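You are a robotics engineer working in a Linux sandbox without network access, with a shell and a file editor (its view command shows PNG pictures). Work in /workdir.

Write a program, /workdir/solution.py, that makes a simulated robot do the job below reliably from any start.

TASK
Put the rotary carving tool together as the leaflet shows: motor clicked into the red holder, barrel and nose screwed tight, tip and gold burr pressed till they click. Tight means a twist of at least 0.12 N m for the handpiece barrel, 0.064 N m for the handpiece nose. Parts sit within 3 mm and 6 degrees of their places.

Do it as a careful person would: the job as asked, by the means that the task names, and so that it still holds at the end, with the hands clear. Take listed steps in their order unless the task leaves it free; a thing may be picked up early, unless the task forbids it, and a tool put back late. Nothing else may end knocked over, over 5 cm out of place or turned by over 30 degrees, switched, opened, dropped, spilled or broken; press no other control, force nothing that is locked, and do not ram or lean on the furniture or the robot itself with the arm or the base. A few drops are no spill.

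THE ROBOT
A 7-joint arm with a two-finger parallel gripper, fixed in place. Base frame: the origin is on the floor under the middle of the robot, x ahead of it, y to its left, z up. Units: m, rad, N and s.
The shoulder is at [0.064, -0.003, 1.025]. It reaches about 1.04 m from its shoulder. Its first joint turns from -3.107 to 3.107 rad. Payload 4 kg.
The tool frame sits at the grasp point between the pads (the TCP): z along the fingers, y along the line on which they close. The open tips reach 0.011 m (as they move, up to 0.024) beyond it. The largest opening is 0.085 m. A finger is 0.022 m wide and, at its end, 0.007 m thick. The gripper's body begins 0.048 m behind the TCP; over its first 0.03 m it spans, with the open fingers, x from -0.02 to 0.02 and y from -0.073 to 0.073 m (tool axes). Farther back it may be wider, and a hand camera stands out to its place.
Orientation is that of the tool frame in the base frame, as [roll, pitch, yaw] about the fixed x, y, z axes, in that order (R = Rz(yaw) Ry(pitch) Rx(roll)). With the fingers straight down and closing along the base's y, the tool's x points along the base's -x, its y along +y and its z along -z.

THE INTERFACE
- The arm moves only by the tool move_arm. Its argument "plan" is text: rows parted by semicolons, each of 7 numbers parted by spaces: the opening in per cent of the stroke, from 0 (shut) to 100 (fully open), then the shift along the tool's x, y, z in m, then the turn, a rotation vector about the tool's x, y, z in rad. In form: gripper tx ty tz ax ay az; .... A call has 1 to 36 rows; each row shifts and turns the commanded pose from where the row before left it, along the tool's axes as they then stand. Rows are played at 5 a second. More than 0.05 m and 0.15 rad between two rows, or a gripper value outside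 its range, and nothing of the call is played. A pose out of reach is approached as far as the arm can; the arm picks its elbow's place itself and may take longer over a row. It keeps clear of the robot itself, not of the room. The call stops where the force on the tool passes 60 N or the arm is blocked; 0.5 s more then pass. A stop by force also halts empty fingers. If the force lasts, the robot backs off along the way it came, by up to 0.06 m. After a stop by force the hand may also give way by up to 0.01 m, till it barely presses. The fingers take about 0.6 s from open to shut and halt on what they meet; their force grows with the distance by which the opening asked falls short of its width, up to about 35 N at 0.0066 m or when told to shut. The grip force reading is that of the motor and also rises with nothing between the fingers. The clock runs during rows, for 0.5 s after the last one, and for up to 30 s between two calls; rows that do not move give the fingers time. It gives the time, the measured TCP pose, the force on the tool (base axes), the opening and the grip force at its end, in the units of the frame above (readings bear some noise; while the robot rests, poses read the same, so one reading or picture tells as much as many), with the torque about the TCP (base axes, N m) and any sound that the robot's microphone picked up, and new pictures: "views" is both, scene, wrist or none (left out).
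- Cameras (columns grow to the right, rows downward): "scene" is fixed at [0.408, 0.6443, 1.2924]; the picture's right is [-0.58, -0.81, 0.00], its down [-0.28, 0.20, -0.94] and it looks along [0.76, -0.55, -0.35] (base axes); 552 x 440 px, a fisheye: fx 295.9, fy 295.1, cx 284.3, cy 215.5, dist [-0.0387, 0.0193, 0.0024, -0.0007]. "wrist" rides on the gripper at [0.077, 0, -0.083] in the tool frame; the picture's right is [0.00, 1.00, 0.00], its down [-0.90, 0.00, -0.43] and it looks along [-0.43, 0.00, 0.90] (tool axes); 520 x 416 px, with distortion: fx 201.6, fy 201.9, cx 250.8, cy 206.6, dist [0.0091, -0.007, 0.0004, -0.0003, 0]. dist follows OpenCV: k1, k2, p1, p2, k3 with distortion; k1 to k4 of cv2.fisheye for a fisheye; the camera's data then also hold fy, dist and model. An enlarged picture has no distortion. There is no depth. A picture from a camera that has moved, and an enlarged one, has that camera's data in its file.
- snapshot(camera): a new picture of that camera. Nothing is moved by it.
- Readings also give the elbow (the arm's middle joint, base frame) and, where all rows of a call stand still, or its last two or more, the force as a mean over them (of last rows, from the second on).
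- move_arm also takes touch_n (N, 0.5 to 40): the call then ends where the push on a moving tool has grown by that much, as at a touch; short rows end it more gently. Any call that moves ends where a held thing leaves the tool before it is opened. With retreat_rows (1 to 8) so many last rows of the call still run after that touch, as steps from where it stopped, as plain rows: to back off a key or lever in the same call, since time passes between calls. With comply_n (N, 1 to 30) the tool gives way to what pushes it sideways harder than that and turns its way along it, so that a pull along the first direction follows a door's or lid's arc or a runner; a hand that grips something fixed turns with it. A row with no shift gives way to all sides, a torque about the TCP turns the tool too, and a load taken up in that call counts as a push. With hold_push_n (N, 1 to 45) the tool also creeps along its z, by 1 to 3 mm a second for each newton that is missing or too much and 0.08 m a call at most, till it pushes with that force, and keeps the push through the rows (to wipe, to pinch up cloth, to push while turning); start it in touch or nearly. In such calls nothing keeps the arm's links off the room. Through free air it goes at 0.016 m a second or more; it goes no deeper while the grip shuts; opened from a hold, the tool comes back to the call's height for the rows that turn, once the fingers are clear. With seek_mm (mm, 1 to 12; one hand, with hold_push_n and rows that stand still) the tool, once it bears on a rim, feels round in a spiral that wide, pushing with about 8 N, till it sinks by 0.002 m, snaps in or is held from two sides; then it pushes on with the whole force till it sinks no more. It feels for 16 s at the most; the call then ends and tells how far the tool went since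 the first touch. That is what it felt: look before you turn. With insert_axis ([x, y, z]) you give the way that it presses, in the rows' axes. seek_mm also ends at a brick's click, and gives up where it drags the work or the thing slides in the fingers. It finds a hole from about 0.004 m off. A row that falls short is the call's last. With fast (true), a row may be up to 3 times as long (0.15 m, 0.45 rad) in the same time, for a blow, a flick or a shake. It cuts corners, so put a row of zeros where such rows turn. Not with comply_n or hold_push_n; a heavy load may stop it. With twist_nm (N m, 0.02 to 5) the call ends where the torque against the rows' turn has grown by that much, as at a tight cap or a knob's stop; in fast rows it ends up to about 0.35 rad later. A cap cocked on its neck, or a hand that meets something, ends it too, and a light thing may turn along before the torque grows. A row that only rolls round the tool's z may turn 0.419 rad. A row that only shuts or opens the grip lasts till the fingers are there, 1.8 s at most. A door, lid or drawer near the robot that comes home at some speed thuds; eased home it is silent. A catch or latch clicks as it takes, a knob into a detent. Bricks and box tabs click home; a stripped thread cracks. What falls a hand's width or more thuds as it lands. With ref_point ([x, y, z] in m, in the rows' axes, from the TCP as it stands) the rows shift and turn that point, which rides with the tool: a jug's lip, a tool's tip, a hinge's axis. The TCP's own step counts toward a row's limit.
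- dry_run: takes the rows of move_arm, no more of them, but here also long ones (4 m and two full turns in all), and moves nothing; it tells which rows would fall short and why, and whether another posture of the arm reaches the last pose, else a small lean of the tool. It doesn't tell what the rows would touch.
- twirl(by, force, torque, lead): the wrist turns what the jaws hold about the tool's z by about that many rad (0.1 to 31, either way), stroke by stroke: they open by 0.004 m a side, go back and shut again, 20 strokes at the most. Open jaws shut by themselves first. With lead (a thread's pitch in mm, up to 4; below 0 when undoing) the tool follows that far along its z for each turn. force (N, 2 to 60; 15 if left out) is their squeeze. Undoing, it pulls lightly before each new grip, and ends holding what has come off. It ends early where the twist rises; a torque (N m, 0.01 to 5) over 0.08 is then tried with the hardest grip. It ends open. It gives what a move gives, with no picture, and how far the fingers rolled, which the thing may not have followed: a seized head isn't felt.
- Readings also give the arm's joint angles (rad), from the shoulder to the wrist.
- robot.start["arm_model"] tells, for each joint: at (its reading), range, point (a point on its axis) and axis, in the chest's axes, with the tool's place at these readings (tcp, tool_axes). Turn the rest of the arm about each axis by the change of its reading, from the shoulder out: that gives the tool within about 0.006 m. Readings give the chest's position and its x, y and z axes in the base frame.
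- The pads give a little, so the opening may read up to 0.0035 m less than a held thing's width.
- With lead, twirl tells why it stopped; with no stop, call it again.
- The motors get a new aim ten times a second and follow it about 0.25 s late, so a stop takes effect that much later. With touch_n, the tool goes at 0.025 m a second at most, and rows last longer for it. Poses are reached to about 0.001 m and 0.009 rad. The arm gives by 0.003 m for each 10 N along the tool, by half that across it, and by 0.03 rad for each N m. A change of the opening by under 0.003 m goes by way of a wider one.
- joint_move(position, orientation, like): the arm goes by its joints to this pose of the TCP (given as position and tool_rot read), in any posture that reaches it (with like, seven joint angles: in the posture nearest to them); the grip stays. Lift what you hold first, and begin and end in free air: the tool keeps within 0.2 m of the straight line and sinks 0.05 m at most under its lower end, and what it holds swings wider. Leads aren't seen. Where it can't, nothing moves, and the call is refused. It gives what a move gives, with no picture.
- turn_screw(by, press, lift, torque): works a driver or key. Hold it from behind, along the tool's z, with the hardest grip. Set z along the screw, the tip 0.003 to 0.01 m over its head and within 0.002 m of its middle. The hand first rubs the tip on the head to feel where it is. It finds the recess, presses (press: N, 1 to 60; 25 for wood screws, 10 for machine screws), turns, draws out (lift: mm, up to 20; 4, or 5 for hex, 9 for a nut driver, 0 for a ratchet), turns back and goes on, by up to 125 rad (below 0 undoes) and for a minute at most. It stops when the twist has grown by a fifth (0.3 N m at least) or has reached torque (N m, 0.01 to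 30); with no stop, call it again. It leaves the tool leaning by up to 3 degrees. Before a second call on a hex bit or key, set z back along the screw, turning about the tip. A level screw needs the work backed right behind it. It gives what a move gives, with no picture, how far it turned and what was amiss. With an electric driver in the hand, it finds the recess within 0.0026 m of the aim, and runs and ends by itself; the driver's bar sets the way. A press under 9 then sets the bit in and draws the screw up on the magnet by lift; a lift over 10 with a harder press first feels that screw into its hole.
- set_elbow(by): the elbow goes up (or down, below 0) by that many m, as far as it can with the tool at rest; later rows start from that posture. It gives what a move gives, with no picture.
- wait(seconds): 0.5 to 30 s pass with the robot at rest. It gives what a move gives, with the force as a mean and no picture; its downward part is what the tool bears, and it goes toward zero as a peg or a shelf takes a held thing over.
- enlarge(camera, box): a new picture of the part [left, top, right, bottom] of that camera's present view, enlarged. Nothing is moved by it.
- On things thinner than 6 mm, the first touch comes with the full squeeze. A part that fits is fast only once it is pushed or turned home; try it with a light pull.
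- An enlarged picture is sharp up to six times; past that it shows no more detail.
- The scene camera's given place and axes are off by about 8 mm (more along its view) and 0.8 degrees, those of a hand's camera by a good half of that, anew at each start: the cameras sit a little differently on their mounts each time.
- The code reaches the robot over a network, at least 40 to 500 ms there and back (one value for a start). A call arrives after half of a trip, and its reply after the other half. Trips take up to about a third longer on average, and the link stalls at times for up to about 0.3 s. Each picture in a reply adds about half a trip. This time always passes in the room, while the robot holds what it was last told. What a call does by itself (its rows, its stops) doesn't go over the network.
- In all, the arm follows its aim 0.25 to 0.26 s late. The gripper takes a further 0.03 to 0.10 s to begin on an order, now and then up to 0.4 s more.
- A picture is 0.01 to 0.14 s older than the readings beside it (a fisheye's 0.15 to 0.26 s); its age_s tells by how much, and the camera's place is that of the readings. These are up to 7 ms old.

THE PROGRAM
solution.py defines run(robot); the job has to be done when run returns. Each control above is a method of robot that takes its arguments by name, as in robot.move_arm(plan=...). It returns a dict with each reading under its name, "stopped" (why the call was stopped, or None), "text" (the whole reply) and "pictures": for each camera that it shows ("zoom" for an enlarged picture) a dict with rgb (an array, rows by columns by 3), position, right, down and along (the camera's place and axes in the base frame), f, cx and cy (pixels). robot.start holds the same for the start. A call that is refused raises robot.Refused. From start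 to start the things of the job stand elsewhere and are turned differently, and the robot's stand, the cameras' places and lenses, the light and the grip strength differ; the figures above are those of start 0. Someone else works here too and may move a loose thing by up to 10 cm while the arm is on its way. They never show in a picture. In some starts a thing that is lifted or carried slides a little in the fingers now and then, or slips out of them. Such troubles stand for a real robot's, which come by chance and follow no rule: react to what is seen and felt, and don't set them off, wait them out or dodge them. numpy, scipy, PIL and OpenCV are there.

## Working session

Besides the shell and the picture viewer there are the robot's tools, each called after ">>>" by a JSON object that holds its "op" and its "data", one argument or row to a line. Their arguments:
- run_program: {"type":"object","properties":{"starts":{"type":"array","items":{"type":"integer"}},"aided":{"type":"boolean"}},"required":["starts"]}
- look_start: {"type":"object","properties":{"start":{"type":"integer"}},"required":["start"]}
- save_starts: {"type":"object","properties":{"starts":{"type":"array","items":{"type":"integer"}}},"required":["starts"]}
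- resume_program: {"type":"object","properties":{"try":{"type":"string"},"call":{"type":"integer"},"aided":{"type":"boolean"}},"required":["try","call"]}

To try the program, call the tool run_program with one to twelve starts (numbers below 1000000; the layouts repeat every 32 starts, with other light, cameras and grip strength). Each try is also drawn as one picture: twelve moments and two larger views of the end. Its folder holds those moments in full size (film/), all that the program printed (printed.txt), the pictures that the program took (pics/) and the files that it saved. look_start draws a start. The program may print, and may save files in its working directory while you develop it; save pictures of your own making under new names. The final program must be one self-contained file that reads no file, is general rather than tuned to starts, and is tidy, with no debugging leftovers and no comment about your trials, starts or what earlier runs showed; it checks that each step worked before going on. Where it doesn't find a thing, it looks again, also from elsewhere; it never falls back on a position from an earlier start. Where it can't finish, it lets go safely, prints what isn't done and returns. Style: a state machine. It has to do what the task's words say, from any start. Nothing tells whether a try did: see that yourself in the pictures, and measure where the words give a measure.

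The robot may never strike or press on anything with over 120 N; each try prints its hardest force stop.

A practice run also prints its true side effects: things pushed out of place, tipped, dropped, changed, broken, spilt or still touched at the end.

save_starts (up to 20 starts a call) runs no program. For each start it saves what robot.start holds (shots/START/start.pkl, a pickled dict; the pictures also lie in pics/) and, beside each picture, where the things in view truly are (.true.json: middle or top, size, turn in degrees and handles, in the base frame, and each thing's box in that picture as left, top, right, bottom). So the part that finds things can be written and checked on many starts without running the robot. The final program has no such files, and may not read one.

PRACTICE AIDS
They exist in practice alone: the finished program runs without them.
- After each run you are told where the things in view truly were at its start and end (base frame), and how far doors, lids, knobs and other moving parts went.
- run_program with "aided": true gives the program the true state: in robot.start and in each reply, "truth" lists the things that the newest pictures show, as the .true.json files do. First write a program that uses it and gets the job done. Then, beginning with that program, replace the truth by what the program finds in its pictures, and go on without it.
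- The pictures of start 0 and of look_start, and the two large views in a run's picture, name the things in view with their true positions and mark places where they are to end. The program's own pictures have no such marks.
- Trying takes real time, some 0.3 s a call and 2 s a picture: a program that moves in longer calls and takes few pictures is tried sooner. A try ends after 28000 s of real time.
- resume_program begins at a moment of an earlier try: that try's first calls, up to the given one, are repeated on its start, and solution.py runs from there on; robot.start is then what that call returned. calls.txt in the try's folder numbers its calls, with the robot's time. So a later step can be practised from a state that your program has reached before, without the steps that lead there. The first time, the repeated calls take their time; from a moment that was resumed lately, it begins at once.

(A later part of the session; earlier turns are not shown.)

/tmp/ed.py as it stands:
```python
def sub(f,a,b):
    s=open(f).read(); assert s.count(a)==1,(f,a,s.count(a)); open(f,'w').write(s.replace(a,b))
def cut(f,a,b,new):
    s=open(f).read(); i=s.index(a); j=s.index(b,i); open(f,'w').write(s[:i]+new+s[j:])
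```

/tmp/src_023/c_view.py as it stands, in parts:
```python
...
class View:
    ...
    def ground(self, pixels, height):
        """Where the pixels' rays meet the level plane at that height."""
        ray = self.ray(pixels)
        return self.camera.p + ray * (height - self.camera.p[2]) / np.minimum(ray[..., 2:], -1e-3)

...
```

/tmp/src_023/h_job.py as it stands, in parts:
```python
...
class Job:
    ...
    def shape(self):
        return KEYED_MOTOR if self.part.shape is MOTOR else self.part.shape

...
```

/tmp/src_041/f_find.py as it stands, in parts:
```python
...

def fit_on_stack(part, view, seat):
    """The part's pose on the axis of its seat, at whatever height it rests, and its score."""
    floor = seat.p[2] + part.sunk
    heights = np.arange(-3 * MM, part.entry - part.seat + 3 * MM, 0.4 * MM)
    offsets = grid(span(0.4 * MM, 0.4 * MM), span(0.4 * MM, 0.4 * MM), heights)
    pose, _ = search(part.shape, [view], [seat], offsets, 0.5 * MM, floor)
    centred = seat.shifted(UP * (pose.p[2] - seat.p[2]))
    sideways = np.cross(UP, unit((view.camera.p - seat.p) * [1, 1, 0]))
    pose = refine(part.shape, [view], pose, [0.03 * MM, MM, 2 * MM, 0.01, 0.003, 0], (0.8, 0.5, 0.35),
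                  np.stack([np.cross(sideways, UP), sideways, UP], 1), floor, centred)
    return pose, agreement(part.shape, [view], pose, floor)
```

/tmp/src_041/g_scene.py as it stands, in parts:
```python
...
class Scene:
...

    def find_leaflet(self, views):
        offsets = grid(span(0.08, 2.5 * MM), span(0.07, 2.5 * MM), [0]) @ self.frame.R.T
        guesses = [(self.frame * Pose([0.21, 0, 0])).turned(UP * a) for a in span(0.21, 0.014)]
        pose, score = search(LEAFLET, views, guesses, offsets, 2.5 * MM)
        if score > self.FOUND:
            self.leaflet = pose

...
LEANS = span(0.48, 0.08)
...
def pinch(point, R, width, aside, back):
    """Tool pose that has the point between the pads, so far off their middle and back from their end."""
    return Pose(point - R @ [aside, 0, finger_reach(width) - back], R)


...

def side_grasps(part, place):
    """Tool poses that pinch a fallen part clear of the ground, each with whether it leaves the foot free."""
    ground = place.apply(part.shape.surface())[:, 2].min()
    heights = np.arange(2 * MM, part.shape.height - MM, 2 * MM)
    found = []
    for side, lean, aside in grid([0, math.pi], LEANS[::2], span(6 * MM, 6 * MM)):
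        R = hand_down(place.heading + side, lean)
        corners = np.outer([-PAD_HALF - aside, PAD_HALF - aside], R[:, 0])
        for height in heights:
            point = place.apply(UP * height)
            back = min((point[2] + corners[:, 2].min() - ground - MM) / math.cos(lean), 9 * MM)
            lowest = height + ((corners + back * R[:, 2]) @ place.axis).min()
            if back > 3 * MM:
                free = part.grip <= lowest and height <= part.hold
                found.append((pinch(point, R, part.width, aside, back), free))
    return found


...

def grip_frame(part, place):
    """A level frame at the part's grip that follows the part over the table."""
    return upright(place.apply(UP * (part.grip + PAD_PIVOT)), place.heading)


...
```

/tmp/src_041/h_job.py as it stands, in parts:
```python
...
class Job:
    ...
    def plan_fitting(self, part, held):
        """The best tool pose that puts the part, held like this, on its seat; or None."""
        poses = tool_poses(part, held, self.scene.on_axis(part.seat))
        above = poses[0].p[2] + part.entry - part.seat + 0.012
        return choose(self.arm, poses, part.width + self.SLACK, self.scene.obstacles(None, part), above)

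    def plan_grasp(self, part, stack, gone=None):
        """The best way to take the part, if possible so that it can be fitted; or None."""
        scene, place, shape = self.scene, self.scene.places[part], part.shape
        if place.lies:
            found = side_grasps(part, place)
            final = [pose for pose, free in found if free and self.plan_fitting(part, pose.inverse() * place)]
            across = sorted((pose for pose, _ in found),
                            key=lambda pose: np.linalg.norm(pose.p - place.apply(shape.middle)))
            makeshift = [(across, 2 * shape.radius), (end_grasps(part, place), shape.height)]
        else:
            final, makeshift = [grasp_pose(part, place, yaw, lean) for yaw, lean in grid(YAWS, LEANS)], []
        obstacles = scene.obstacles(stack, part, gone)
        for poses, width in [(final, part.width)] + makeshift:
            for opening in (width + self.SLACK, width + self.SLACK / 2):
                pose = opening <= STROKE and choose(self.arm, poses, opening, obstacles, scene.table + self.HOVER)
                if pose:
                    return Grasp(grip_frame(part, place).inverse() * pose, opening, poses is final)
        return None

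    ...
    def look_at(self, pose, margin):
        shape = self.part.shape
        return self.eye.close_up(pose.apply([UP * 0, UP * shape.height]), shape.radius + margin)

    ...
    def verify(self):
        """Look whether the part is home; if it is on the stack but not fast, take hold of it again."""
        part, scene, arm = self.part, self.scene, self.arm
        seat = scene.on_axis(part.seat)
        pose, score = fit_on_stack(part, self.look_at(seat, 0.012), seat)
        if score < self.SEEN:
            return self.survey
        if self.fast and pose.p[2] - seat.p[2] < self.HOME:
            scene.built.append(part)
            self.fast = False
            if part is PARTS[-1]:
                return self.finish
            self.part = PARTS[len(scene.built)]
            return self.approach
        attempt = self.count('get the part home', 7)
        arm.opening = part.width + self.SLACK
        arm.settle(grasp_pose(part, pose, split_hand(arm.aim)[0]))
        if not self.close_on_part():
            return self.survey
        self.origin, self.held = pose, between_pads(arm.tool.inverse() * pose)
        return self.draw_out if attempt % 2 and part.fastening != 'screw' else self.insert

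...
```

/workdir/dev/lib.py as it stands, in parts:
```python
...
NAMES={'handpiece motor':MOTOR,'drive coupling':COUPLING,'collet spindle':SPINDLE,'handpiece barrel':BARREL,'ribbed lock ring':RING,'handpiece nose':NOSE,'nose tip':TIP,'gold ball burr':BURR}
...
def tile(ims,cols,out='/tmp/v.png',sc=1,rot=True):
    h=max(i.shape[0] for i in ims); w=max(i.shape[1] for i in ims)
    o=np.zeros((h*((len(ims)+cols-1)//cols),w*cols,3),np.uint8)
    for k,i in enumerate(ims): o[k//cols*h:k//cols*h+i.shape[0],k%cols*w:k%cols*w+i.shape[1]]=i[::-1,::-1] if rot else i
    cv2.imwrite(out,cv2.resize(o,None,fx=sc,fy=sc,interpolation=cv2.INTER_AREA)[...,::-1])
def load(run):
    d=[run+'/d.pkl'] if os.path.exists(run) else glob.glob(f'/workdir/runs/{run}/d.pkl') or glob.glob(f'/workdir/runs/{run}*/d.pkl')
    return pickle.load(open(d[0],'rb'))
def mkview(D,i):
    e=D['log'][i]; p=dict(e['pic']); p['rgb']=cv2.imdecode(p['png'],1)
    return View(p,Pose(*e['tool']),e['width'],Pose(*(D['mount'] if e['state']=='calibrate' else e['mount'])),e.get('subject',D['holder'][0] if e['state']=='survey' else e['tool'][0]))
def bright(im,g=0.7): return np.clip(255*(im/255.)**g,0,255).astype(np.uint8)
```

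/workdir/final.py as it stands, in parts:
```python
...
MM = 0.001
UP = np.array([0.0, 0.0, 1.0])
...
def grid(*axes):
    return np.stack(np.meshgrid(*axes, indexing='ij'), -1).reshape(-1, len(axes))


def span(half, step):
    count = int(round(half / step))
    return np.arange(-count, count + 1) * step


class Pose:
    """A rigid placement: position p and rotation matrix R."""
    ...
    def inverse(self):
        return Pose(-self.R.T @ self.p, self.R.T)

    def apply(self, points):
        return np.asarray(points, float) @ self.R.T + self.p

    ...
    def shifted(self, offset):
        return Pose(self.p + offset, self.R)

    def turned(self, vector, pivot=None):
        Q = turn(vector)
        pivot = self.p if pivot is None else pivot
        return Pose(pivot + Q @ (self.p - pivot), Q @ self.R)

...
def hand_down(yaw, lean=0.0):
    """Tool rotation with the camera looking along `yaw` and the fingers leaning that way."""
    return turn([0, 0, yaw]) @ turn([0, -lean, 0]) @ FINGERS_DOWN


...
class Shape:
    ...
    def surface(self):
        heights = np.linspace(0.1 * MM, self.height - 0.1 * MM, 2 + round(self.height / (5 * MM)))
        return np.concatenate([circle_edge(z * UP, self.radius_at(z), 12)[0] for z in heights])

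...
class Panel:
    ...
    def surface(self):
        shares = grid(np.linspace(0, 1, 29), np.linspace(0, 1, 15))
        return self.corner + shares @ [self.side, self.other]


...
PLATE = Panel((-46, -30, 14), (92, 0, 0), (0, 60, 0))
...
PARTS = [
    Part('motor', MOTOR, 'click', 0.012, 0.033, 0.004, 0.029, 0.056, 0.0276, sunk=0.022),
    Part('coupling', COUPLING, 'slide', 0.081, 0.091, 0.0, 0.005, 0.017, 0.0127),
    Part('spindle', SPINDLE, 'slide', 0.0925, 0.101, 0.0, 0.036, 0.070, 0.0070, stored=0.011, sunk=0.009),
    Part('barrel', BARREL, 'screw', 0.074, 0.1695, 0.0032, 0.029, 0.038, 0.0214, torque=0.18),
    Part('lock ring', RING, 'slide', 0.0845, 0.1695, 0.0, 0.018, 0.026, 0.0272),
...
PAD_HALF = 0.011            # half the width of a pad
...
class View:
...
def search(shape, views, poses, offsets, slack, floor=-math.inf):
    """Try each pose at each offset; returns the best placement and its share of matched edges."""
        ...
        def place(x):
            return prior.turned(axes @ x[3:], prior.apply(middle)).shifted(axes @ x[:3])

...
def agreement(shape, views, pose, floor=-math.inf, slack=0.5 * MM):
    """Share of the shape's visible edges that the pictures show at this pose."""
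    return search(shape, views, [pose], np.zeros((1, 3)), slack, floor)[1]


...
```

>>> {"op": "run_program", "data": {
  "starts": [112,116,117,119,120,121,122],
  "aided": true
}}

```text
start 112: the program ran to its end; ended at 837 s after 301 calls; force stops 0; side effects: none; picture: runs/041_start112/film.png
truly, at the start (base frame, m): collet spindle middle [0.595, 0.008, 0.789], turned -93.0 degrees; ribbed lock ring middle [0.795, 0.134, 0.755], turned 5.0 degrees; handpiece motor middle [0.535, 0.109, 0.779], turned 9.0 degrees; handpiece barrel middle [0.568, 0.216, 0.764], turned -94.0 degrees; handpiece nose middle [0.726, 0.148, 0.765], turned -105.0 degrees; gold ball burr middle [0.59, -0.072, 0.77], turned -93.0 degrees
truly, at the end (base frame, m): drive coupling middle [0.629, 0.128, 0.837], turned -81.0 degrees; collet spindle middle [0.595, 0.008, 0.789], turned -93.0 degrees; ribbed lock ring middle [0.795, 0.134, 0.755], turned 5.0 degrees; handpiece motor middle [0.63, 0.13, 0.792], turned 30.0 degrees; handpiece barrel middle [0.568, 0.216, 0.764], turned -94.0 degrees; handpiece nose middle [0.726, 0.148, 0.765], turned -105.0 degrees; nose tip middle [0.768, -0.011, 0.745], turned -3.0 degrees; gold ball burr middle [0.59, -0.072, 0.77], turned -93.0 degrees; blue taper burr middle [0.592, -0.032, 0.771], turned -93.0 degrees; burr block middle [0.592, -0.032, 0.75], turned -93.0 degrees; carving tool leaflet middle [0.96, 0.146, 0.873], turned -91.0 degrees
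Stopped: NOT FOUND. Not done: coupling, spindle, barrel, lock ring, nose, tip, gold burr
|motor * pre. |coupling gra lif car DROP102 LOST sur (13 [-1 -2 97]) HUNT INSP ver sur HUNT HUNT HUNT INSP ver sur HUNT HUNT HUNT INSP ver sur HUNT HUNT HUNT INSP ver sur cpu 295

start 116: the program ran to its end; ended at 1349 s after 578 calls; force stops 0; side effects: none; picture: runs/041_start116/film.png
truly, at the start (base frame, m): drive coupling middle [0.477, 0.127, 0.75], turned -127.0 degrees; collet spindle middle [0.679, 0.056, 0.789], turned -95.0 degrees; ribbed lock ring middle [0.434, 0.118, 0.755], turned 130.0 degrees; handpiece motor middle [0.479, 0.202, 0.779], turned 127.0 degrees; handpiece barrel middle [0.591, 0.28, 0.764], turned 147.0 degrees; handpiece nose middle [0.422, 0.224, 0.765], turned 52.0 degrees; nose tip middle [0.479, 0.288, 0.745], turned 136.0 degrees; gold ball burr middle [0.673, -0.024, 0.77], turned -95.0 degrees; blue taper burr middle [0.676, 0.016, 0.771], turned -95.0 degrees; burr block middle [0.676, 0.016, 0.75], turned -95.0 degrees; carving tool leaflet middle [0.861, 0.119, 0.873], turned -82.0 degrees; blue plug middle [0.736, -0.21, 0.747], turned -90.0 degrees
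truly, at the end (base frame, m): collet spindle middle [0.58, 0.13, 0.871], turned 85.0 degrees; ribbed lock ring middle [0.58, 0.13, 0.839], turned 124.0 degrees; handpiece motor middle [0.58, 0.13, 0.792], turned 148.0 degrees; handpiece barrel middle [0.58, 0.13, 0.838], turned 138.0 degrees; handpiece nose middle [0.58, 0.13, 0.879], turned 58.0 degrees; nose tip middle [0.58, 0.13, 0.905], turned 132.0 degrees; gold ball burr middle [0.58, 0.13, 0.915], turned -32.0 degrees; blue taper burr middle [0.676, 0.015, 0.771], turned -94.0 degrees; burr block middle [0.676, 0.015, 0.75], turned -94.0 degrees; carving tool leaflet middle [0.861, 0.119, 0.873], turned -82.0 degrees
The carving tool is put together.
|motor * pre. |coupling gra lif car DROP99 LOST sur (0 [-104   -4   10]) |coupling *. |spindle gra lif car DROP114 LOST sur (94 [85  2  6]) HUNT |spindle~ gra lif car set |spindle~ * rel INSP ver |barrel gra lif car DROP181 LOST sur (0 [  2 181  24]) |barrel * scr. |lock ring gra lif car DROP182 LOST sur (0 [-139  -19   15]) |lock ring *. |nose gra lif car DROP181 LOST sur (0 [-156   95   25]) |nose * scr. |tip gra lif car DROP181 LOST sur (0 [-81 130   5]) |tip * pre. |gold burr gra lif car DROP181 LOST sur (2 [  94 -156   30]) |gold burr * SEEK pre. fin cpu 256

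start 117: the program ran to its end; ended at 1691 s after 604 calls; force stops 0; side effects: hp burr on the floor; picture: runs/041_start117/film.png
truly, at the start (base frame, m): drive coupling middle [0.593, 0.235, 0.75], turned 104.0 degrees; collet spindle middle [0.632, -0.02, 0.789], turned -66.0 degrees; ribbed lock ring middle [0.617, 0.173, 0.755], turned 6.0 degrees; handpiece motor middle [0.788, 0.161, 0.779], turned -169.0 degrees; handpiece barrel middle [0.67, 0.172, 0.764], turned 110.0 degrees; handpiece nose middle [0.823, -0.009, 0.765], turned 107.0 degrees; nose tip middle [0.747, 0.054, 0.745], turned 145.0 degrees; gold ball burr middle [0.664, -0.093, 0.77], turned -66.0 degrees; blue taper burr middle [0.648, -0.057, 0.771], turned -66.0 degrees; burr block middle [0.648, -0.057, 0.75], turned -66.0 degrees
truly, at the end (base frame, m): collet spindle middle [0.68, 0.08, 0.871], turned -82.0 degrees; ribbed lock ring middle [0.68, 0.08, 0.839], turned 105.0 degrees; handpiece motor middle [0.68, 0.08, 0.792], turned 148.0 degrees; handpiece barrel middle [0.68, 0.08, 0.838], turned 124.0 degrees; handpiece nose middle [0.68, 0.08, 0.879], turned 111.0 degrees; nose tip middle [0.68, 0.08, 0.905], turned 146.0 degrees; blue taper burr middle [0.652, -0.066, 0.771], turned -66.0 degrees; burr block middle [0.653, -0.066, 0.75], turned -66.0 degrees; carving tool leaflet middle [0.974, 0.065, 0.873], turned -85.0 degrees
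Stopped: FLOOR. Not done: gold burr
|motor * pre. |coupling gra lif car DROP98 LOST sur (90 [-89 168   6]) HUNT |coupling~ * rel INSP ver |spindle gra lif car DROP112 LOST sur (0 [ -44 -109   49]) |spindle *. |barrel gra lif car DROP99 LOST sur (0 [-10  93  24]) |barrel * scr. |lock ring gra lif car DROP179 LOST sur (90 [-88  75  14]) HUNT |lock ring~ gra lif car set |lock ring~ * rel INSP ver |nose gra lif car DROP181 LOST sur (0 [  0   0 142]) HUNT HUNT HUNT INSP ver ins scr. |tip gra lif car DROP182 LOST sur (0 [  0   0 167]) HUNT HUNT HUNT INSP ver ins pre. |gold burr gra lif car DROP180 LOST sur (86 [ 334 -196 -737]) cpu 356

start 119: the program ran to its end; ended at 558 s after 209 calls; force stops 0; side effects: none; picture: runs/041_start119/film.png
truly, at the start (base frame, m): collet spindle middle [0.698, 0.136, 0.789], turned -113.0 degrees; ribbed lock ring middle [0.501, 0.3, 0.755], turned -10.0 degrees; handpiece motor middle [0.452, 0.181, 0.779], turned 114.0 degrees; handpiece barrel middle [0.4, 0.249, 0.764], turned -136.0 degrees; handpiece nose middle [0.489, 0.005, 0.765], turned 51.0 degrees; nose tip middle [0.687, 0.263, 0.745], turned -59.0 degrees
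truly, at the end (base frame, m): drive coupling middle [0.554, 0.101, 0.76], turned 44.0 degrees; collet spindle middle [0.698, 0.136, 0.789], turned -113.0 degrees; ribbed lock ring middle [0.501, 0.3, 0.755], turned -10.0 degrees; handpiece motor middle [0.58, 0.13, 0.792], turned 89.0 degrees; handpiece barrel middle [0.4, 0.249, 0.764], turned -136.0 degrees; handpiece nose middle [0.489, 0.005, 0.765], turned 51.0 degrees; nose tip middle [0.687, 0.263, 0.745], turned -59.0 degrees; gold ball burr middle [0.667, 0.063, 0.77], turned -113.0 degrees; blue taper burr middle [0.683, 0.099, 0.771], turned -113.0 degrees; burr block middle [0.683, 0.099, 0.75], turned -113.0 degrees; carving tool leaflet middle [0.88, 0.13, 0.873], turned -88.0 degrees
Stopped: could not find room for the fingers (coupling). Not done: coupling, spindle, barrel, lock ring, nose, tip, gold burr
|motor * pre. |coupling gra lif car DROP101 LOST sur (79 [-26 -29  20]) HUNT |coupling~ sur HUNT |coupling~ sur HUNT |coupling~ sur HUNT |coupling~ cpu 384

start 120: the program ran to its end; ended at 1118 s after 442 calls; force stops 0; side effects: hp nose on the floor; picture: runs/041_start120/film.png
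truly, at the start (base frame, m): drive coupling middle [0.556, -0.279, 0.75], turned -136.0 degrees; collet spindle middle [0.66, -0.161, 0.789], turned -103.0 degrees; ribbed lock ring middle [0.754, -0.053, 0.755], turned 158.0 degrees; handpiece motor middle [0.531, -0.062, 0.779], turned -37.0 degrees; handpiece barrel middle [0.647, 0.084, 0.764], turned -36.0 degrees; handpiece nose middle [0.607, 0.009, 0.765], turned 127.0 degrees; nose tip middle [0.543, 0.02, 0.745], turned 77.0 degrees; gold ball burr middle [0.642, -0.239, 0.77], turned -103.0 degrees; blue taper burr middle [0.651, -0.2, 0.771], turned -103.0 degrees; burr block middle [0.651, -0.2, 0.75], turned -103.0 degrees
truly, at the end (base frame, m): collet spindle middle [0.63, -0.07, 0.871], turned -127.0 degrees; ribbed lock ring middle [0.63, -0.07, 0.839], turned -122.0 degrees; handpiece motor middle [0.63, -0.07, 0.792], turned -32.0 degrees; handpiece barrel middle [0.63, -0.07, 0.838], turned -36.0 degrees; nose tip middle [0.543, 0.02, 0.745], turned 77.0 degrees; gold ball burr middle [0.642, -0.239, 0.77], turned -103.0 degrees; blue taper burr middle [0.651, -0.2, 0.771], turned -103.0 degrees; burr block middle [0.651, -0.2, 0.75], turned -103.0 degrees; carving tool leaflet middle [0.938, -0.069, 0.873], turned -86.0 degrees
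Stopped: FLOOR. Not done: nose, tip, gold burr
|motor * pre. |coupling gra lif car DROP102 LOST sur (0 [ -49 -140   10]) |coupling *. |spindle gra lif car DROP112 set |spindle sur (0 [  0   0 131]) HUNT HUNT HUNT INSP ver ins. |barrel gra lif car DROP180 LOST sur (0 [ 3 35 36]) HUNT |barrel gra lif car ali SLID3.4 ins scr. |lock ring gra lif car DROP181 LOST sur (90 [94 19 14]) HUNT |lock ring~ gra lif car set |lock ring~ * rel INSP ver |nose gra lif car DROP182 LOST sur (98 [ 286  312 -730]) cpu 325

start 121: the program ran to its end; ended at 533 s after 210 calls; force stops 0; side effects: none; picture: runs/041_start121/film.png
truly, at the start (base frame, m): drive coupling middle [0.612, 0.039, 0.75], turned -108.0 degrees; collet spindle middle [0.8, -0.031, 0.789], turned -86.0 degrees; ribbed lock ring middle [0.593, 0.092, 0.755], turned 132.0 degrees; handpiece motor middle [0.835, 0.136, 0.779], turned -72.0 degrees; handpiece barrel middle [0.634, 0.161, 0.764], turned -107.0 degrees; handpiece nose middle [0.741, 0.099, 0.765], turned 80.0 degrees; nose tip middle [0.513, -0.007, 0.745], turned -73.0 degrees; gold ball burr middle [0.806, -0.11, 0.77], turned -86.0 degrees; blue taper burr middle [0.803, -0.071, 0.771], turned -86.0 degrees; burr block middle [0.803, -0.07, 0.75], turned -86.0 degrees
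truly, at the end (base frame, m): drive coupling middle [0.876, 0.017, 0.746], turned 165.0 degrees; collet spindle middle [0.8, -0.031, 0.789], turned -86.0 degrees; ribbed lock ring middle [0.593, 0.092, 0.755], turned 132.0 degrees; handpiece motor middle [0.68, 0.03, 0.792], turned -90.0 degrees; handpiece barrel middle [0.634, 0.161, 0.764], turned -107.0 degrees; handpiece nose middle [0.741, 0.099, 0.765], turned 80.0 degrees; nose tip middle [0.513, -0.007, 0.745], turned -73.0 degrees; gold ball burr middle [0.806, -0.11, 0.77], turned -86.0 degrees; blue taper burr middle [0.803, -0.071, 0.771], turned -86.0 degrees; burr block middle [0.803, -0.07, 0.75], turned -86.0 degrees; carving tool leaflet middle [0.996, 0.039, 0.873], turned -85.0 degrees
Stopped: could not find room for the fingers (coupling). Not done: coupling, spindle, barrel, lock ring, nose, tip, gold burr
|motor * pre. ins pre. |coupling gra lif car DROP102 LOST sur (90 [196 -13   6]) HUNT |coupling~ sur HUNT |coupling~ sur HUNT |coupling~ sur HUNT |coupling~ cpu 238

start 122: the program ran to its end; ended at 660 s after 307 calls; force stops 0; side effects: hp barrel on the floor; picture: runs/041_start122/film.png
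truly, at the start (base frame, m): drive coupling middle [0.559, 0.093, 0.75], turned 48.0 degrees; collet spindle middle [0.718, -0.141, 0.789], turned -75.0 degrees; ribbed lock ring middle [0.584, -0.188, 0.755], turned -164.0 degrees; handpiece motor middle [0.836, 0.058, 0.779], turned -14.0 degrees; handpiece barrel middle [0.711, 0.172, 0.764], turned -153.0 degrees; handpiece nose middle [0.539, -0.127, 0.765], turned 138.0 degrees; nose tip middle [0.658, -0.116, 0.745], turned 146.0 degrees; gold ball burr middle [0.739, -0.218, 0.77], turned -75.0 degrees; blue taper burr middle [0.728, -0.18, 0.771], turned -75.0 degrees; burr block middle [0.728, -0.179, 0.75], turned -75.0 degrees
truly, at the end (base frame, m): drive coupling middle [0.68, -0.02, 0.831], turned 55.0 degrees; collet spindle middle [0.68, -0.019, 0.871], turned 97.0 degrees; ribbed lock ring middle [0.584, -0.188, 0.755], turned -164.0 degrees; handpiece motor middle [0.68, -0.02, 0.792], turned -30.0 degrees; handpiece barrel middle [0.822, 0.851, 0.012], turned -40.0 degrees; handpiece nose middle [0.539, -0.127, 0.765], turned 138.0 degrees; nose tip middle [0.658, -0.116, 0.745], turned 146.0 degrees; gold ball burr middle [0.739, -0.218, 0.77], turned -75.0 degrees; blue taper burr middle [0.728, -0.179, 0.771], turned -75.0 degrees; burr block middle [0.728, -0.179, 0.75], turned -75.0 degrees; carving tool leaflet middle [0.986, -0.018, 0.873], turned -96.0 degrees
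Stopped: FLOOR. Not done: barrel, lock ring, nose, tip, gold burr
|motor * pre. |coupling gra lif car DROP102 LOST sur (0 [-121  112   10]) |coupling *. |spindle gra lif car DROP110 LOST sur (94 [ 61 -83   6]) HUNT |spindle~ gra lif LOST sur HUNT |spindle~ gra lif car set |spindle~ * rel INSP ver |barrel gra lif car DROP182 LOST sur (96 [ 142  871 -728]) cpu 247
```

```bash
cd /workdir && for f in runs/*/printed.txt; do if grep -q LOST $f && ! grep -q DROP $f; then echo "$(dirname $f | xargs basename): $(grep -o '|[a-z ~]*[^|]*LOST[^|]*|[^|]*' $f | head -3 | tr '\n' ';' | cut -c1-200) => $(head -1 $f | cut -c1-70)"; fi; done; ls runs | wc -l; grep -L DROP runs/*/printed.txt | wc -l
```

```text
029_start22: |tip gra car LOST sur |tip * pre. ; => The carving tool is put together.
029_start28: |barrel gra car LOST sur |barrel * scr. ;|tip gra car LOST sur |tip~ sur ; => Stopped: could not find the part (tip). Not done: tip, gold burr
033_start13: |motor gra car LOST sur HUNT |motor~ sur HUNT ; => Stopped: could not find the part (motor). Not done: motor, coupling, s
129
82
```

```bash
cd /workdir && for b in $(ls runs | cut -d_ -f1 | sort -u); do echo -n "$b:$(ls -d runs/${b}_* | wc -l)/$(grep -l DROP runs/${b}_*/printed.txt 2>/dev/null| wc -l)/$(grep -l LOST runs/${b}_*/printed.txt 2>/dev/null| wc -l) "; done; echo; for r in 029_start22 029_start28 033_start13; do echo == $r; grep -B6 -A1 "^RECOVER" runs/$r/log.txt | cut -c1-220; done; for f in runs/0{29,34,39}_*/printed.txt; do echo "$(dirname $f | xargs basename) $(grep -o 'SLID[0-9.]*\|LOST\|SEEK\|dra\|set' $f | tr '\n' ' ')"; done
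```

```text
002:1/0/0 004:1/0/0 005:1/0/0 006:1/0/0 007:1/0/0 008:1/0/0 009:1/0/0 010:1/0/0 011:1/0/0 012:1/0/0 013:1/0/0 014:1/0/0 015:1/0/0 016:1/0/0 017:4/0/0 018:1/0/0 019:1/0/0 020:8/0/0 021:1/0/0 022:10/0/0 023:12/0/0 024:1/0/0 025:1/0/0 026:1/0/0 027:3/3/3 028:1/0/0 029:6/0/2 030:8/8/8 031:1/0/0 032:6/6/6 033:8/4/5 034:6/0/0 035:6/6/6 036:5/5/5 037:3/0/0 039:8/0/0 040:7/7/7 041:7/7/7 
== 029_start22
GRASP tip t=588 tool [556.1 173.  867.4] j [ 0.42  0.68  0.14  1.49 -0.1   0.99 -1.05] elb 1.35 w 0.0312 table 0.7401 stance [ 0.    0.   19.24] lean 0.00
      play 24 {'touch_n': 4} went [ -0.5   0.3 -98.1] F [ 0.   -0.16 -0.17] w 0.0312  
      fit 46 TIP moved(tool) [-0.02  0.38  0.  ] tilt [-0.  0.] rel holder [-126.19  193.84   -0.  ] score 0.63 | true err [-0.44 -0.04  0.06] tilt 0 dyaw -29.1
      fit 47 TIP moved(tool) [-0.24  0.04 -0.  ] tilt [0.07 0.06] rel holder [-126.22  193.54   -0.  ] score 0.60 | true err [-0.47 -0.33  0.06] tilt 0 dyaw -29.0
CARRY tip t=599 tool [553.8 174.1 766.7] j [ 0.41  0.83  0.12  1.57 -0.13  0.75 -1.03] elb 1.31 w 0.0152 table 0.7401
      play 7 {} went [ 114.3 -175.3   -0.1] F [-0.7 -2.  -0.8] w 0.0000 foot [-12.64  18.18  23.3 ] stopped in row 7: the held thing left the tool; the commanded pose is now the measured one heard: thud
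RECOVER tip t=607 tool [667.4  -1.2 950. ] j [ 0.07  0.79  0.18  0.98 -0.12  1.38 -0.73] elb 1.32 w 0.0000 table 0.7401
SURVEY tip t=608 tool [666.9   0.6 950.5] j [ 0.07  0.79  0.17  0.98 -0.13  1.38 -0.72] elb 1.32 w 0.0310 table 0.7401
== 029_start28
GRASP barrel t=251 tool [ 568.7 -128.2  866.6] j [ 0.12  0.74  0.64  1.5  -0.48  1.06 -1.33] elb 1.33 w 0.0380 table 0.7401 stance [ 0.  0. 19.] lean 0.00
      play 19 {'touch_n': 4} went [  1.2   0.2 -70.9] F [0.06 0.27 0.13] w 0.0380  
      fit 30 BARREL moved(tool) [ 0.28 -0.17 -0.  ] tilt [-0.  0.] rel holder [ -60.69 -107.34    0.  ] score 0.51 | true err [0.08 0.58 0.1 ] tilt 0 dyaw -14.4
      fit 31 BARREL moved(tool) [ 0.39 -0.1  -0.  ] tilt [ 0.19 -0.08] rel holder [ -60.94 -107.05    0.  ] score 0.48 | true err [-0.09  0.83  0.1 ] tilt 0 dyaw -15.1
CARRY barrel t=265 tool [ 568.9 -127.8  792.5] j [ 0.09  0.85  0.58  1.56 -0.56  0.9  -1.28] elb 1.30 w 0.0210 table 0.7401
      play 6 {} went [ 0.9  0.5 25.6] F [0.6 0.5 0. ] w 0.0000 foot [ -59.94 -106.59  -48.4 ]  
RECOVER barrel t=268 tool [ 569.8 -127.3  818.1] j [ 0.1   0.81  0.6   1.54 -0.53  0.96 -1.3 ] elb 1.31 w 0.0000 table 0.7401
SURVEY barrel t=270 tool [ 569.8 -127.3  818. ] j [ 0.1   0.81  0.6   1.54 -0.53  0.96 -1.3 ] elb 1.31 w 0.0382 table 0.7401
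--
      play 24 {'touch_n': 4} went [ -2.7   0.7 -97.6] F [-0.29  0.06  0.12] w 0.0311  
      fit 52 TIP moved(tool) [ 0.06 -0.08  0.  ] tilt [0. 0.] rel holder [-21.22 194.95   0.  ] score 0.62 | true err [-0.46  0.87  0.1 ] tilt 0 dyaw -6.0
      fit 53 TIP moved(tool) [ 0.11 -0.38  0.  ] tilt [-0.19  0.08] rel holder [-21.6  194.74  -0.  ] score 0.58 | true err [0.15 0.67 0.1 ] tilt 0 dyaw 1.8
CARRY tip t=682 tool [608.6 175.5 767.6] j [ 0.52  0.94  0.4   1.36 -0.41  0.92 -1.99] elb 1.27 w 0.0144 table 0.7401
      play 3 {} went [ 0.5  0.  77.3] F [ 0.3  0.8 -1. ] w 0.0001 foot [-20.71 194.82 -58.6 ]  
      play 4 {} went [ 0.1 -0.2 -0.9] F [-0.3  0.8  1.4] w 0.0001 foot [-20.66 194.64 -59.5 ] stopped in row 1: the held thing left the tool; the commanded pose is now the measured one heard: thud, thud
RECOVER tip t=688 tool [609.6 175.4 868.1] j [ 0.54  0.81  0.45  1.28 -0.35  1.13 -2.03] elb 1.31 w 0.0001 table 0.7401
SURVEY tip t=689 tool [609.6 175.5 868.5] j [ 0.54  0.81  0.45  1.28 -0.35  1.13 -2.03] elb 1.31 w 0.0308 table 0.7401
== 033_start13
      play 19 {'touch_n': 4} went [  0.3  -1.3 -73.1] F [-0.26  0.01  0.17] w 0.0436  
      fit 13 KEYED_MOTOR moved(tool) [-0.38 -0.33 -0.  ] tilt [-0.  0.] rel holder [ -30.76 -202.25   -0.  ] score 0.46 | true err [ 0.3  -0.19  0.77] tilt 0 dyaw 2.1
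      fit 14 KEYED_MOTOR moved(tool) [0.1  0.35 0.  ] tilt [-0.15 -0.14] rel holder [ -31.16 -201.33    0.  ] score 0.59 | true err [-0.2   0.63  0.77] tilt 0 dyaw 2.6
CARRY motor t=124 tool [ 549.8 -223.   793.1] j [-0.45  0.81 -0.03  1.49  0.03  0.84  2.73] elb 1.31 w 0.0271 table 0.7403
      play 7 {} went [ 28.7 201.8  -0.4] F [ 0.3  0.2 -0.5] w 0.0000 foot [-2.22 -0.29 88.2 ]  
      play 8 {} went [-0.1 -0.7  0.1] F [-0.5  0.3  0.6] w 0.0000 foot [-2.3  -0.84 88.3 ] stopped in row 1: the held thing left the tool; the commanded pose is now the measured one 
RECOVER motor t=132 tool [578.7 -22.5 893.4] j [-0.07  0.64 -0.04  1.47  0.02  1.04  2.27] elb 1.37 w 0.0000 table 0.7403
SURVEY motor t=134 tool [578.6 -22.5 893.2] j [-0.07  0.64 -0.04  1.47  0.02  1.04  2.27] elb 1.37 w 0.0438 table 0.7403
029_start11 set 
029_start19 
029_start22 LOST 
029_start24 SLID3.3 SEEK 
029_start26 
029_start28 LOST LOST 
034_start30 
034_start31 
034_start32 
034_start33 
034_start34 
034_start35 
039_start104 SLID3.5 
039_start105 
039_start106 SLID3.8 
039_start107 set 
039_start108 
039_start109 
039_start110 
039_start111 SEEK SEEK 
```

```bash
cd /workdir && cat > /tmp/t.py <<'EOF'
exec(open('/workdir/dev/lib.py').read())
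ims=[]
for run,st,n in (('041_start112','verify',1),('041_start112','hunt',2),('041_start119','hunt',3),('041_start121','hunt',3)):
  D=load(run); ids=[i for i,e in enumerate(D['log']) if e['state']==st and e['part']=='coupling'][:n]; print(run,ids)
  ims+=[bright(mkview(D,i).rgb) for i in ids]
tile(ims,3,sc=.9)
EOF
python3 /tmp/t.py; grep -n "STACK\|fit_" runs/041_start112/log.txt | head -12;  python3 dev/t22.py 041_start119 041_start121
```

```text
041_start112 [27]
041_start112 [24, 25]
041_start119 [24, 25, 26]
041_start121 [24, 25, 26]
37:      STACK motor [-0.01  0.37  0.08] score 0.64 fast True
59:      fit_fallen 24 score 0.19 col 0.50 tilt 90 z 6.4 err [ 26.42  39.28 -90.63] 13 cpu 2
60:      fit_fallen 24 score 0.23 col 0.78 tilt 86 z 6.5 err [ 26.89  38.91 -89.81] 13 cpu 10
61:      fit_standing 24 score 0.17 col 0.44 tilt 0 z 20.0 err [ 21.34   2.   -67.03] 13 cpu 1
62:      fit_standing 24 score 0.17 col 0.44 tilt 0 z 14.0 err [ 21.59   1.88 -73.03] 13 cpu 1
63:      fit_standing 24 score 0.15 col 0.56 tilt 0 z 0.0 err [ 25.29 -14.83 -87.03] 13 cpu 1
68:      STACK coupling [ 0.   -0.01  6.46] score 0.24 fast False
80:      fit_fallen 30 score 0.25 col 0.78 tilt 90 z 6.4 err [137.47 276.61 -90.63] 13 cpu 2
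81:      fit_fallen 30 score 0.21 col 0.00 tilt 112 z 17.1 err [103.32 278.53 -83.74] 13 cpu 9
82:      fit_standing 30 score 0.17 col 0.00 tilt 0 z 0.0 err [ 92.55 274.43 -87.03] 13 cpu 1
83:      fit_standing 30 score 0.19 col 0.28 tilt 0 z 20.0 err [142.86 261.68 -67.03] 13 cpu 1
84:      fit_standing 30 score 0.17 col 0.00 tilt 0 z 14.0 err [ 96.46 277.67 -73.03] 13 cpu 1
041_start119 coupling None move first: coupling 8.7 40.5 s
041_start121 coupling None move first: coupling 1.5 7.8 s
```

View /tmp/v.png

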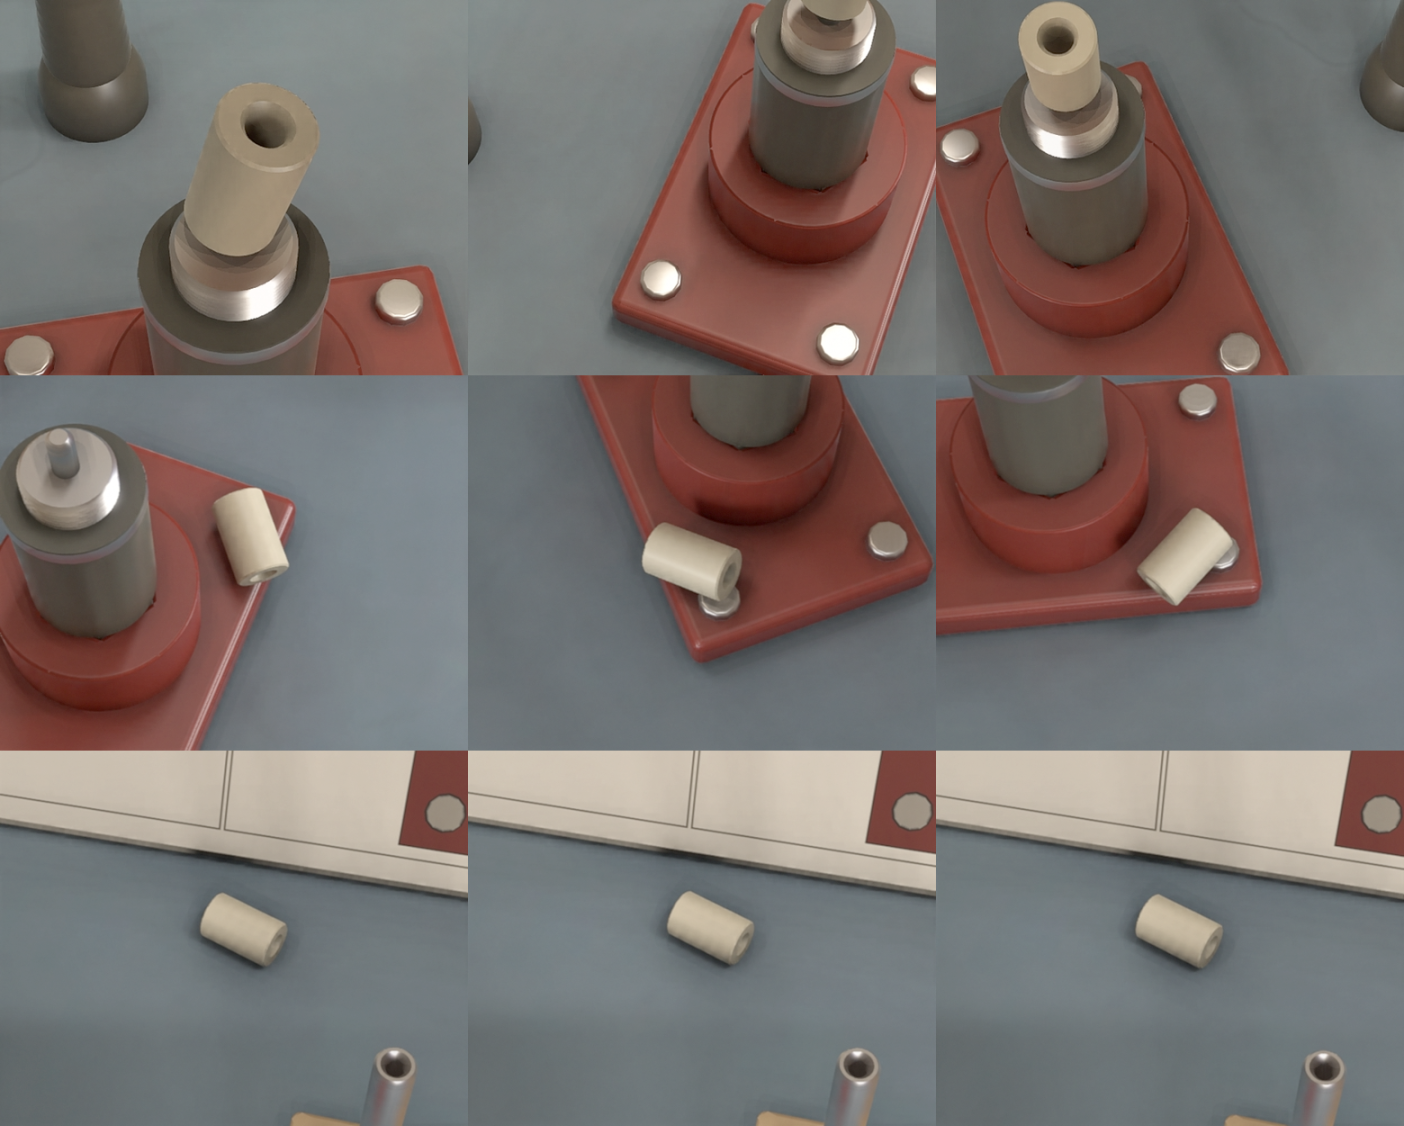

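```bash
cd /workdir && cat > /tmp/e3.py <<'EOF'
exec(open('/tmp/ed.py').read())
F,G,H='src/f_find.py','src/g_scene.py','src/h_job.py'
cut(G,"def side_grasps(","def grip_frame",'''def fallen_grasps(part, place, ground, endwise=False):
    """Tool poses that pinch a fallen part above the ground, each with whether it leaves the foot free."""
    length = part.shape.height
    width, heights = (length, [length / 2]) if endwise else (part.width, np.arange(2 * MM, length - MM, 2 * MM))
    found = []
    for side, lean, aside in grid([0, math.pi], LEANS[::2], span(6 * MM, 6 * MM)):
        R = hand_down(place.heading + side + endwise * math.pi / 2, lean)
        corners = np.outer([-PAD_HALF - aside, PAD_HALF - aside], R[:, 0])
        for height in heights:
            point = place.apply(UP * height)
            back = min((point[2] + corners[:, 2].min() - ground) / math.cos(lean), 9 * MM)
            lowest = height + ((corners + back * R[:, 2]) @ place.axis).min()
            if back > (MM if endwise else 3 * MM):
                found.append((pinch(point, R, width, aside, back), part.grip <= lowest and height <= part.hold))
    return found


''')
sub(G,'''    def find_leaflet(self, views):''','''    def ground(self, part, pose):
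        """How low the fingertips may go beside a part that lies on the table, the plate or the block."""
        lowest = pose.apply(part.shape.surface())[:, 2].min()
        return lowest + MM if lowest < self.table + 8 * MM else max(lowest, self.table + PLATE.height) + 2.5 * MM

    def find_leaflet(self, views):''')
cut(H,"            found = side_grasps(part, place)","        else:\n            final, makeshift",'''            across, endwise = (fallen_grasps(part, place, scene.ground(part, place), way) for way in (False, True))
            across.sort(key=lambda found: np.linalg.norm(found[0].p - place.apply(shape.middle)))
            final = [pose for pose, free in across if free and self.plan_fitting(part, pose.inverse() * place)]
            makeshift = [([pose for pose, _ in across], 2 * shape.radius),
                         ([pose for pose, _ in endwise], shape.height)]
''')
sub(F,'''def fit_on_stack(part, view, seat):''','''def fit_cocked(part, view, seat):
    """The pose of a part that is stuck askew over its seat, and its score."""
    floor = seat.p[2] + part.sunk
    guesses = [seat.turned(tilt) for tilt in grid(span(0.3, 0.05), span(0.3, 0.05), [0])]
    offsets = grid(span(MM, MM), span(MM, MM), np.arange(0, min(part.entry - part.seat, 0.02), 0.7 * MM))
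    pose, _ = search(part.shape, [view], guesses, offsets, 0.6 * MM, floor)
    return pose, agreement(part.shape, [view], pose, floor)


def fit_on_stack(part, view, seat):''')
EOF
python3 /tmp/e3.py && sh dev/mk.sh && python3 dev/t22.py 041_start119 041_start121 040_start112 040_start114 035_start5 033_start10 033_start12 033_start13
cat > /tmp/t.py <<'EOF'
exec(open('/workdir/dev/lib.py').read())
for run in ['041_start112','041_start117','041_start116','039_start104']:
  D=load(run); 
  for i,e in enumerate(D['log']):
    if e['state']!='verify': continue
    part=[p for p in PARTS if p.name==e['part']][0]; v=mkview(D,i); seat=Pose(*D['holder']).shifted(UP*part.seat); t=e['truth'].get(list(NAMES)[PARTS.index(part)]); t0=time.time()
    out=[]
    for q in [part]+([PARTS[PARTS.index(part)+1]] if part is not PARTS[-1] else []):
     seat=Pose(*D['holder']).shifted(UP*q.seat)
     for f in (fit_on_stack,fit_cocked):
      p,sc=f(q,v,seat); out.append('%.2f tilt %2.0f %s'%(sc,math.degrees(p.tilt),np.round((p.apply(q.shape.middle)-t['centre'])*1e3,1) if q is part else ''))
    print(run,i,part.name,t['tilt'],out,'%.0f s'%(time.time()-t0),flush=True)
EOF
python3 /tmp/t.py
```

```text
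041_start119 coupling (np.float64(0.013916569768392855), 0.0, np.float64(0.036000000000000004), False, np.float64(0.0037948119841700115)) move first: coupling 2.6 4.6 s
041_start121 coupling (np.float64(0.010000000009759358), 0.48, np.float64(0.036000000000000004), False, np.float64(0.0028230362395295664)) move first: coupling 1.7 3.7 s
040_start112 coupling (np.float64(0.010000000002749997), 0.16, np.float64(0.036000000000000004), False, np.float64(0.00382065383289246)) move first: coupling 4.5 5.6 s
040_start114 gold burr None move first: gold burr 1.6 1.6 s
035_start5 lock ring (np.float64(0.029997856164373265), 0.0, 0.0432, True, np.float64(0.0880318186077901)) move first: lock ring 0.6 1.6 s
033_start10 spindle None move first: spindle 2.2 11.9 s
033_start12 motor (np.float64(0.0640729353218291), 0.0, np.float64(0.043800000000000006), False, np.float64(0.01766105270837138)) move first: motor 7.8 10.6 s
033_start13 motor (np.float64(0.07007293533449095), 0.0, np.float64(0.043800000000000006), False, np.float64(0.006523921972120341)) move first: motor 16.3 18.1 s
041_start112 18 motor 0 ['0.64 tilt  0 [-0.1  0.5 -0.5]', '0.57 tilt  0 [-0.1  0.1 -0.5]', '0.16 tilt  1 ', '0.20 tilt 24 '] 2 s
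041_start112 27 coupling 13 ['0.24 tilt  1 [0.8 1.9 0.4]', '0.67 tilt 14 [ 0.9  0.7 -0.7]', '0.07 tilt  0 ', '0.25 tilt 13 '] 1 s
041_start112 39 coupling 13 ['0.22 tilt  1 [0.8 1.9 0.7]', '0.67 tilt 12 [ 1.4  0.1 -0.6]', '0.07 tilt  0 ', '0.22 tilt 17 '] 1 s
041_start112 51 coupling 13 ['0.20 tilt  1 [0.9 1.9 0. ]', '0.67 tilt 15 [ 0.4  0.7 -0. ]', '0.05 tilt  0 ', '0.23 tilt 12 '] 2 s
041_start112 63 coupling 13 ['0.23 tilt  1 [ 0.8  1.7 -0.1]', '0.67 tilt 15 [ 0.4  0.7 -0. ]', '0.05 tilt  0 ', '0.19 tilt 18 '] 2 s
041_start117 16 motor 0 ['0.62 tilt  0 [ 0.4  0.3 -0.2]', '0.62 tilt  0 [0.  1.1 0.4]', '0.10 tilt  0 ', '0.12 tilt  8 '] 2 s
041_start117 29 coupling 0 ['0.66 tilt  0 [-0.2 -0.1  1.1]', '0.62 tilt  3 [-0.5  0.1  0.9]', '0.19 tilt  0 ', '0.24 tilt 14 '] 2 s
041_start117 40 spindle 0 ['0.60 tilt  0 [ 0.1  0.2 -0.1]', '0.57 tilt  0 [0.  0.1 0.2]', '0.23 tilt  0 ', '0.19 tilt  0 '] 2 s
041_start117 51 barrel 0 ['0.48 tilt  0 [0.1 0.1 0.7]', '0.49 tilt  0 [0.  0.1 1.6]', '0.17 tilt  1 ', '0.26 tilt 18 '] 2 s
041_start117 67 lock ring 0 ['0.38 tilt  0 [-0.   0.1  0.6]', '0.38 tilt  4 [ 0.3 -0.1  1.5]', '0.20 tilt  0 ', '0.21 tilt 16 '] 2 s
041_start117 82 nose 0 ['0.59 tilt  0 [0.1 0.5 0.4]', '0.47 tilt  3 [ 1.3  0.1 -1.4]', '0.20 tilt  0 ', '0.21 tilt 11 '] 2 s
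041_start117 83 nose 0 ['0.54 tilt  0 [ 0.  -0.1  0.6]', '0.50 tilt  0 [0.  0.1 0.9]', '0.17 tilt  0 ', '0.13 tilt 17 '] 2 s
041_start117 98 tip 0 ['0.67 tilt  0 [0.1 0.3 0.3]', '0.66 tilt  0 [ 1.   0.1 -1.1]', '-0.01 tilt  0 ', '0.16 tilt 17 '] 1 s
041_start117 99 tip 0 ['0.67 tilt  0 [0.1 0.5 0.8]', '0.65 tilt  3 [0.  0.4 0.9]', '-0.00 tilt  0 ', '0.18 tilt 17 '] 1 s
041_start116 18 motor 0 ['0.60 tilt  0 [-0.1  0.5  0.5]', '0.55 tilt  0 [ 0.8  0.  -0.5]', '0.10 tilt  0 ', '0.12 tilt 12 '] 2 s
041_start116 28 coupling 0 ['0.68 tilt  0 [-0.1  0.4  0.8]', '0.64 tilt  3 [0.3 0.  0. ]', '0.22 tilt  0 ', '0.19 tilt 14 '] 2 s
041_start116 45 spindle 0 ['0.63 tilt  0 [-0.4 -0.1  0.2]', '0.59 tilt  0 [-0.2  0.   0. ]', '0.20 tilt  0 ', '0.21 tilt 22 '] 2 s
041_start116 56 barrel 0 ['0.49 tilt  0 [-0.2  0.1  1. ]', '0.50 tilt  0 [-0.2  0.   1.4]', '0.13 tilt  0 ', '0.23 tilt 18 '] 2 s
041_start116 66 lock ring 0 ['0.37 tilt  1 [-0.2 -0.   0.3]', '0.37 tilt  4 [-0.5  0.3  1.4]', '0.18 tilt  0 ', '0.16 tilt  8 '] 2 s
041_start116 77 nose 0 ['0.55 tilt  0 [-0.2  0.1  1. ]', '0.55 tilt  0 [-0.2  0.   0.7]', '0.15 tilt  0 ', '0.20 tilt 19 '] 2 s
041_start116 87 tip 0 ['0.68 tilt  0 [0.  0.4 0.7]', '0.65 tilt  0 [-1.2  1.   2.8]', '0.05 tilt  0 ', '0.16 tilt 21 '] 1 s
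041_start116 98 gold burr 0 ['0.50 tilt  0 [-0.   0.2  0.3]', '0.44 tilt  0 [-0.2  0.   0. ]'] 1 s
039_start104 17 motor 0 ['0.60 tilt  0 [0.2 0.3 0.1]', '0.58 tilt  0 [ 1.   0.  -0.5]', '0.10 tilt  0 ', '0.15 tilt 22 '] 2 s
039_start104 22 coupling 0 ['0.68 tilt  0 [ 0.2 -0.4  1. ]', '0.67 tilt  0 [1.  0.  2.1]', '0.16 tilt  0 ', '0.22 tilt 13 '] 2 s
039_start104 28 spindle 0 ['0.63 tilt  0 [ 0.3 -0.4 -0.3]', '0.62 tilt  0 [1.  0.  0.7]', '0.20 tilt  0 ', '0.17 tilt  9 '] 2 s
039_start104 34 barrel 0 ['0.48 tilt  0 [-0.3  0.1  1.3]', '0.49 tilt  0 [0. 1. 0.]', '0.12 tilt  0 ', '0.26 tilt 18 '] 2 s
039_start104 39 lock ring 0 ['0.36 tilt  0 [-0.4  0.1  0.8]', '0.36 tilt  4 [-0.3  0.7  0. ]', '0.19 tilt  0 ', '0.19 tilt  6 '] 2 s
039_start104 45 nose 0 ['0.55 tilt  0 [-0.1 -0.4  1.1]', '0.48 tilt  0 [-1.  0.  0.]', '0.16 tilt  0 ', '0.19 tilt  6 '] 2 s
039_start104 50 tip 0 ['0.68 tilt  0 [-0.1 -0.5  1.4]', '0.65 tilt  4 [ 0.8 -0.7  2.8]', '-0.01 tilt  0 ', '0.11 tilt 18 '] 2 s
039_start104 56 gold burr 0 ['0.55 tilt  0 [ 0.4 -0.5  1.5]', '0.55 tilt  0 [ 0.  -1.   0.7]'] 1 s
```

```bash
cd /workdir && cat > /tmp/e4.py <<'EOF'
exec(open('/tmp/ed.py').read())
F,G,H='src/f_find.py','src/g_scene.py','src/h_job.py'
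sub(H,'''        pose, score = fit_on_stack(part, self.look_at(seat, 0.012), seat)
        if score < self.SEEN:
            return self.survey
''','''        view = self.look_at(seat, 0.012)
        pose, score = fit_on_stack(part, view, seat)
        if score < self.SEEN:
            self.fast = False
            pose, score = fit_cocked(part, view, seat)
            if score < self.SEEN + 0.08:
                return self.survey
''')
EOF
python3 /tmp/e4.py; ls dev; cat dev/drop.py 2>/dev/null | head -40; cat dev/lay*.py 2>/dev/null
```

```text
ba0.py
ba1.py
base.py
cal0_cam.npy
cal0_read.npy
collect.py
crops.py
crops2.py
drift.py
drop.py
drop2.py
e1.py
e2.py
hook.py
hunt.py
lib.py
look1.py
mem.py
mk.sh
mont.py
pr.sh
prof.py
prof2.py
prof3.py
res.py
show.py
stat.py
t1.py
t10.py
t11.py
t12.py
t13.py
t14.py
t15.py
t16.py
t17.py
t18.py
t19.py
t2.py
t20.py
t21.py
t22.py
t23.py
t24.py
t3.py
t4.py
t5.py
t6.py
t7.py
t8.py
t9.py
tune.py
vis.py
x.py
# forced drops
DONE = set(); DROPS = []
_ca = Job.lift
def _carry(self):
    rng = np.random.default_rng(int(abs(self.eye.mount.p[1]) * 1e9) % 100000 + len(DONE))
    if not DROPS:
        DROPS.extend(rng.choice(POOL_, min(len(POOL_), N_), replace=False))
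    if self.part.name in DROPS and self.part not in DONE:
        DONE.add(self.part); arm = self.arm
        arm.shift(UP * (rng.uniform(*H_) + 0.025 * bool(self.part.stored)), step=0.008)
        a = self.arm.bearing(arm.tool.p) + math.pi / 2 + rng.uniform(-0.7, 0.7)
        t = rng.uniform(*T_) * (1.4 if self.part.shape.height < 2.5 * self.part.shape.radius else 1)
        g = Pose(arm.tool.p, arm.aim).turned(-t * np.array([math.cos(a), math.sin(a), 0]) * rng.choice([-1, 1]))
        arm.move(g, rest=2); arm.grip(self.part.width + 0.012); SEQ.append('DROP')
        arm.shift(UP * 0.03)
        return self.recover
    return _ca(self)
Job.lift = _carry
_hu = Job.hunt
def _hunt(self):
    t = NOW['truth'].get(TRUE[self.part.name])
    if t and t['centre'][2] < 0.6: raise Trouble('FLOOR')
    return _hu(self)
Job.hunt = _hunt
```

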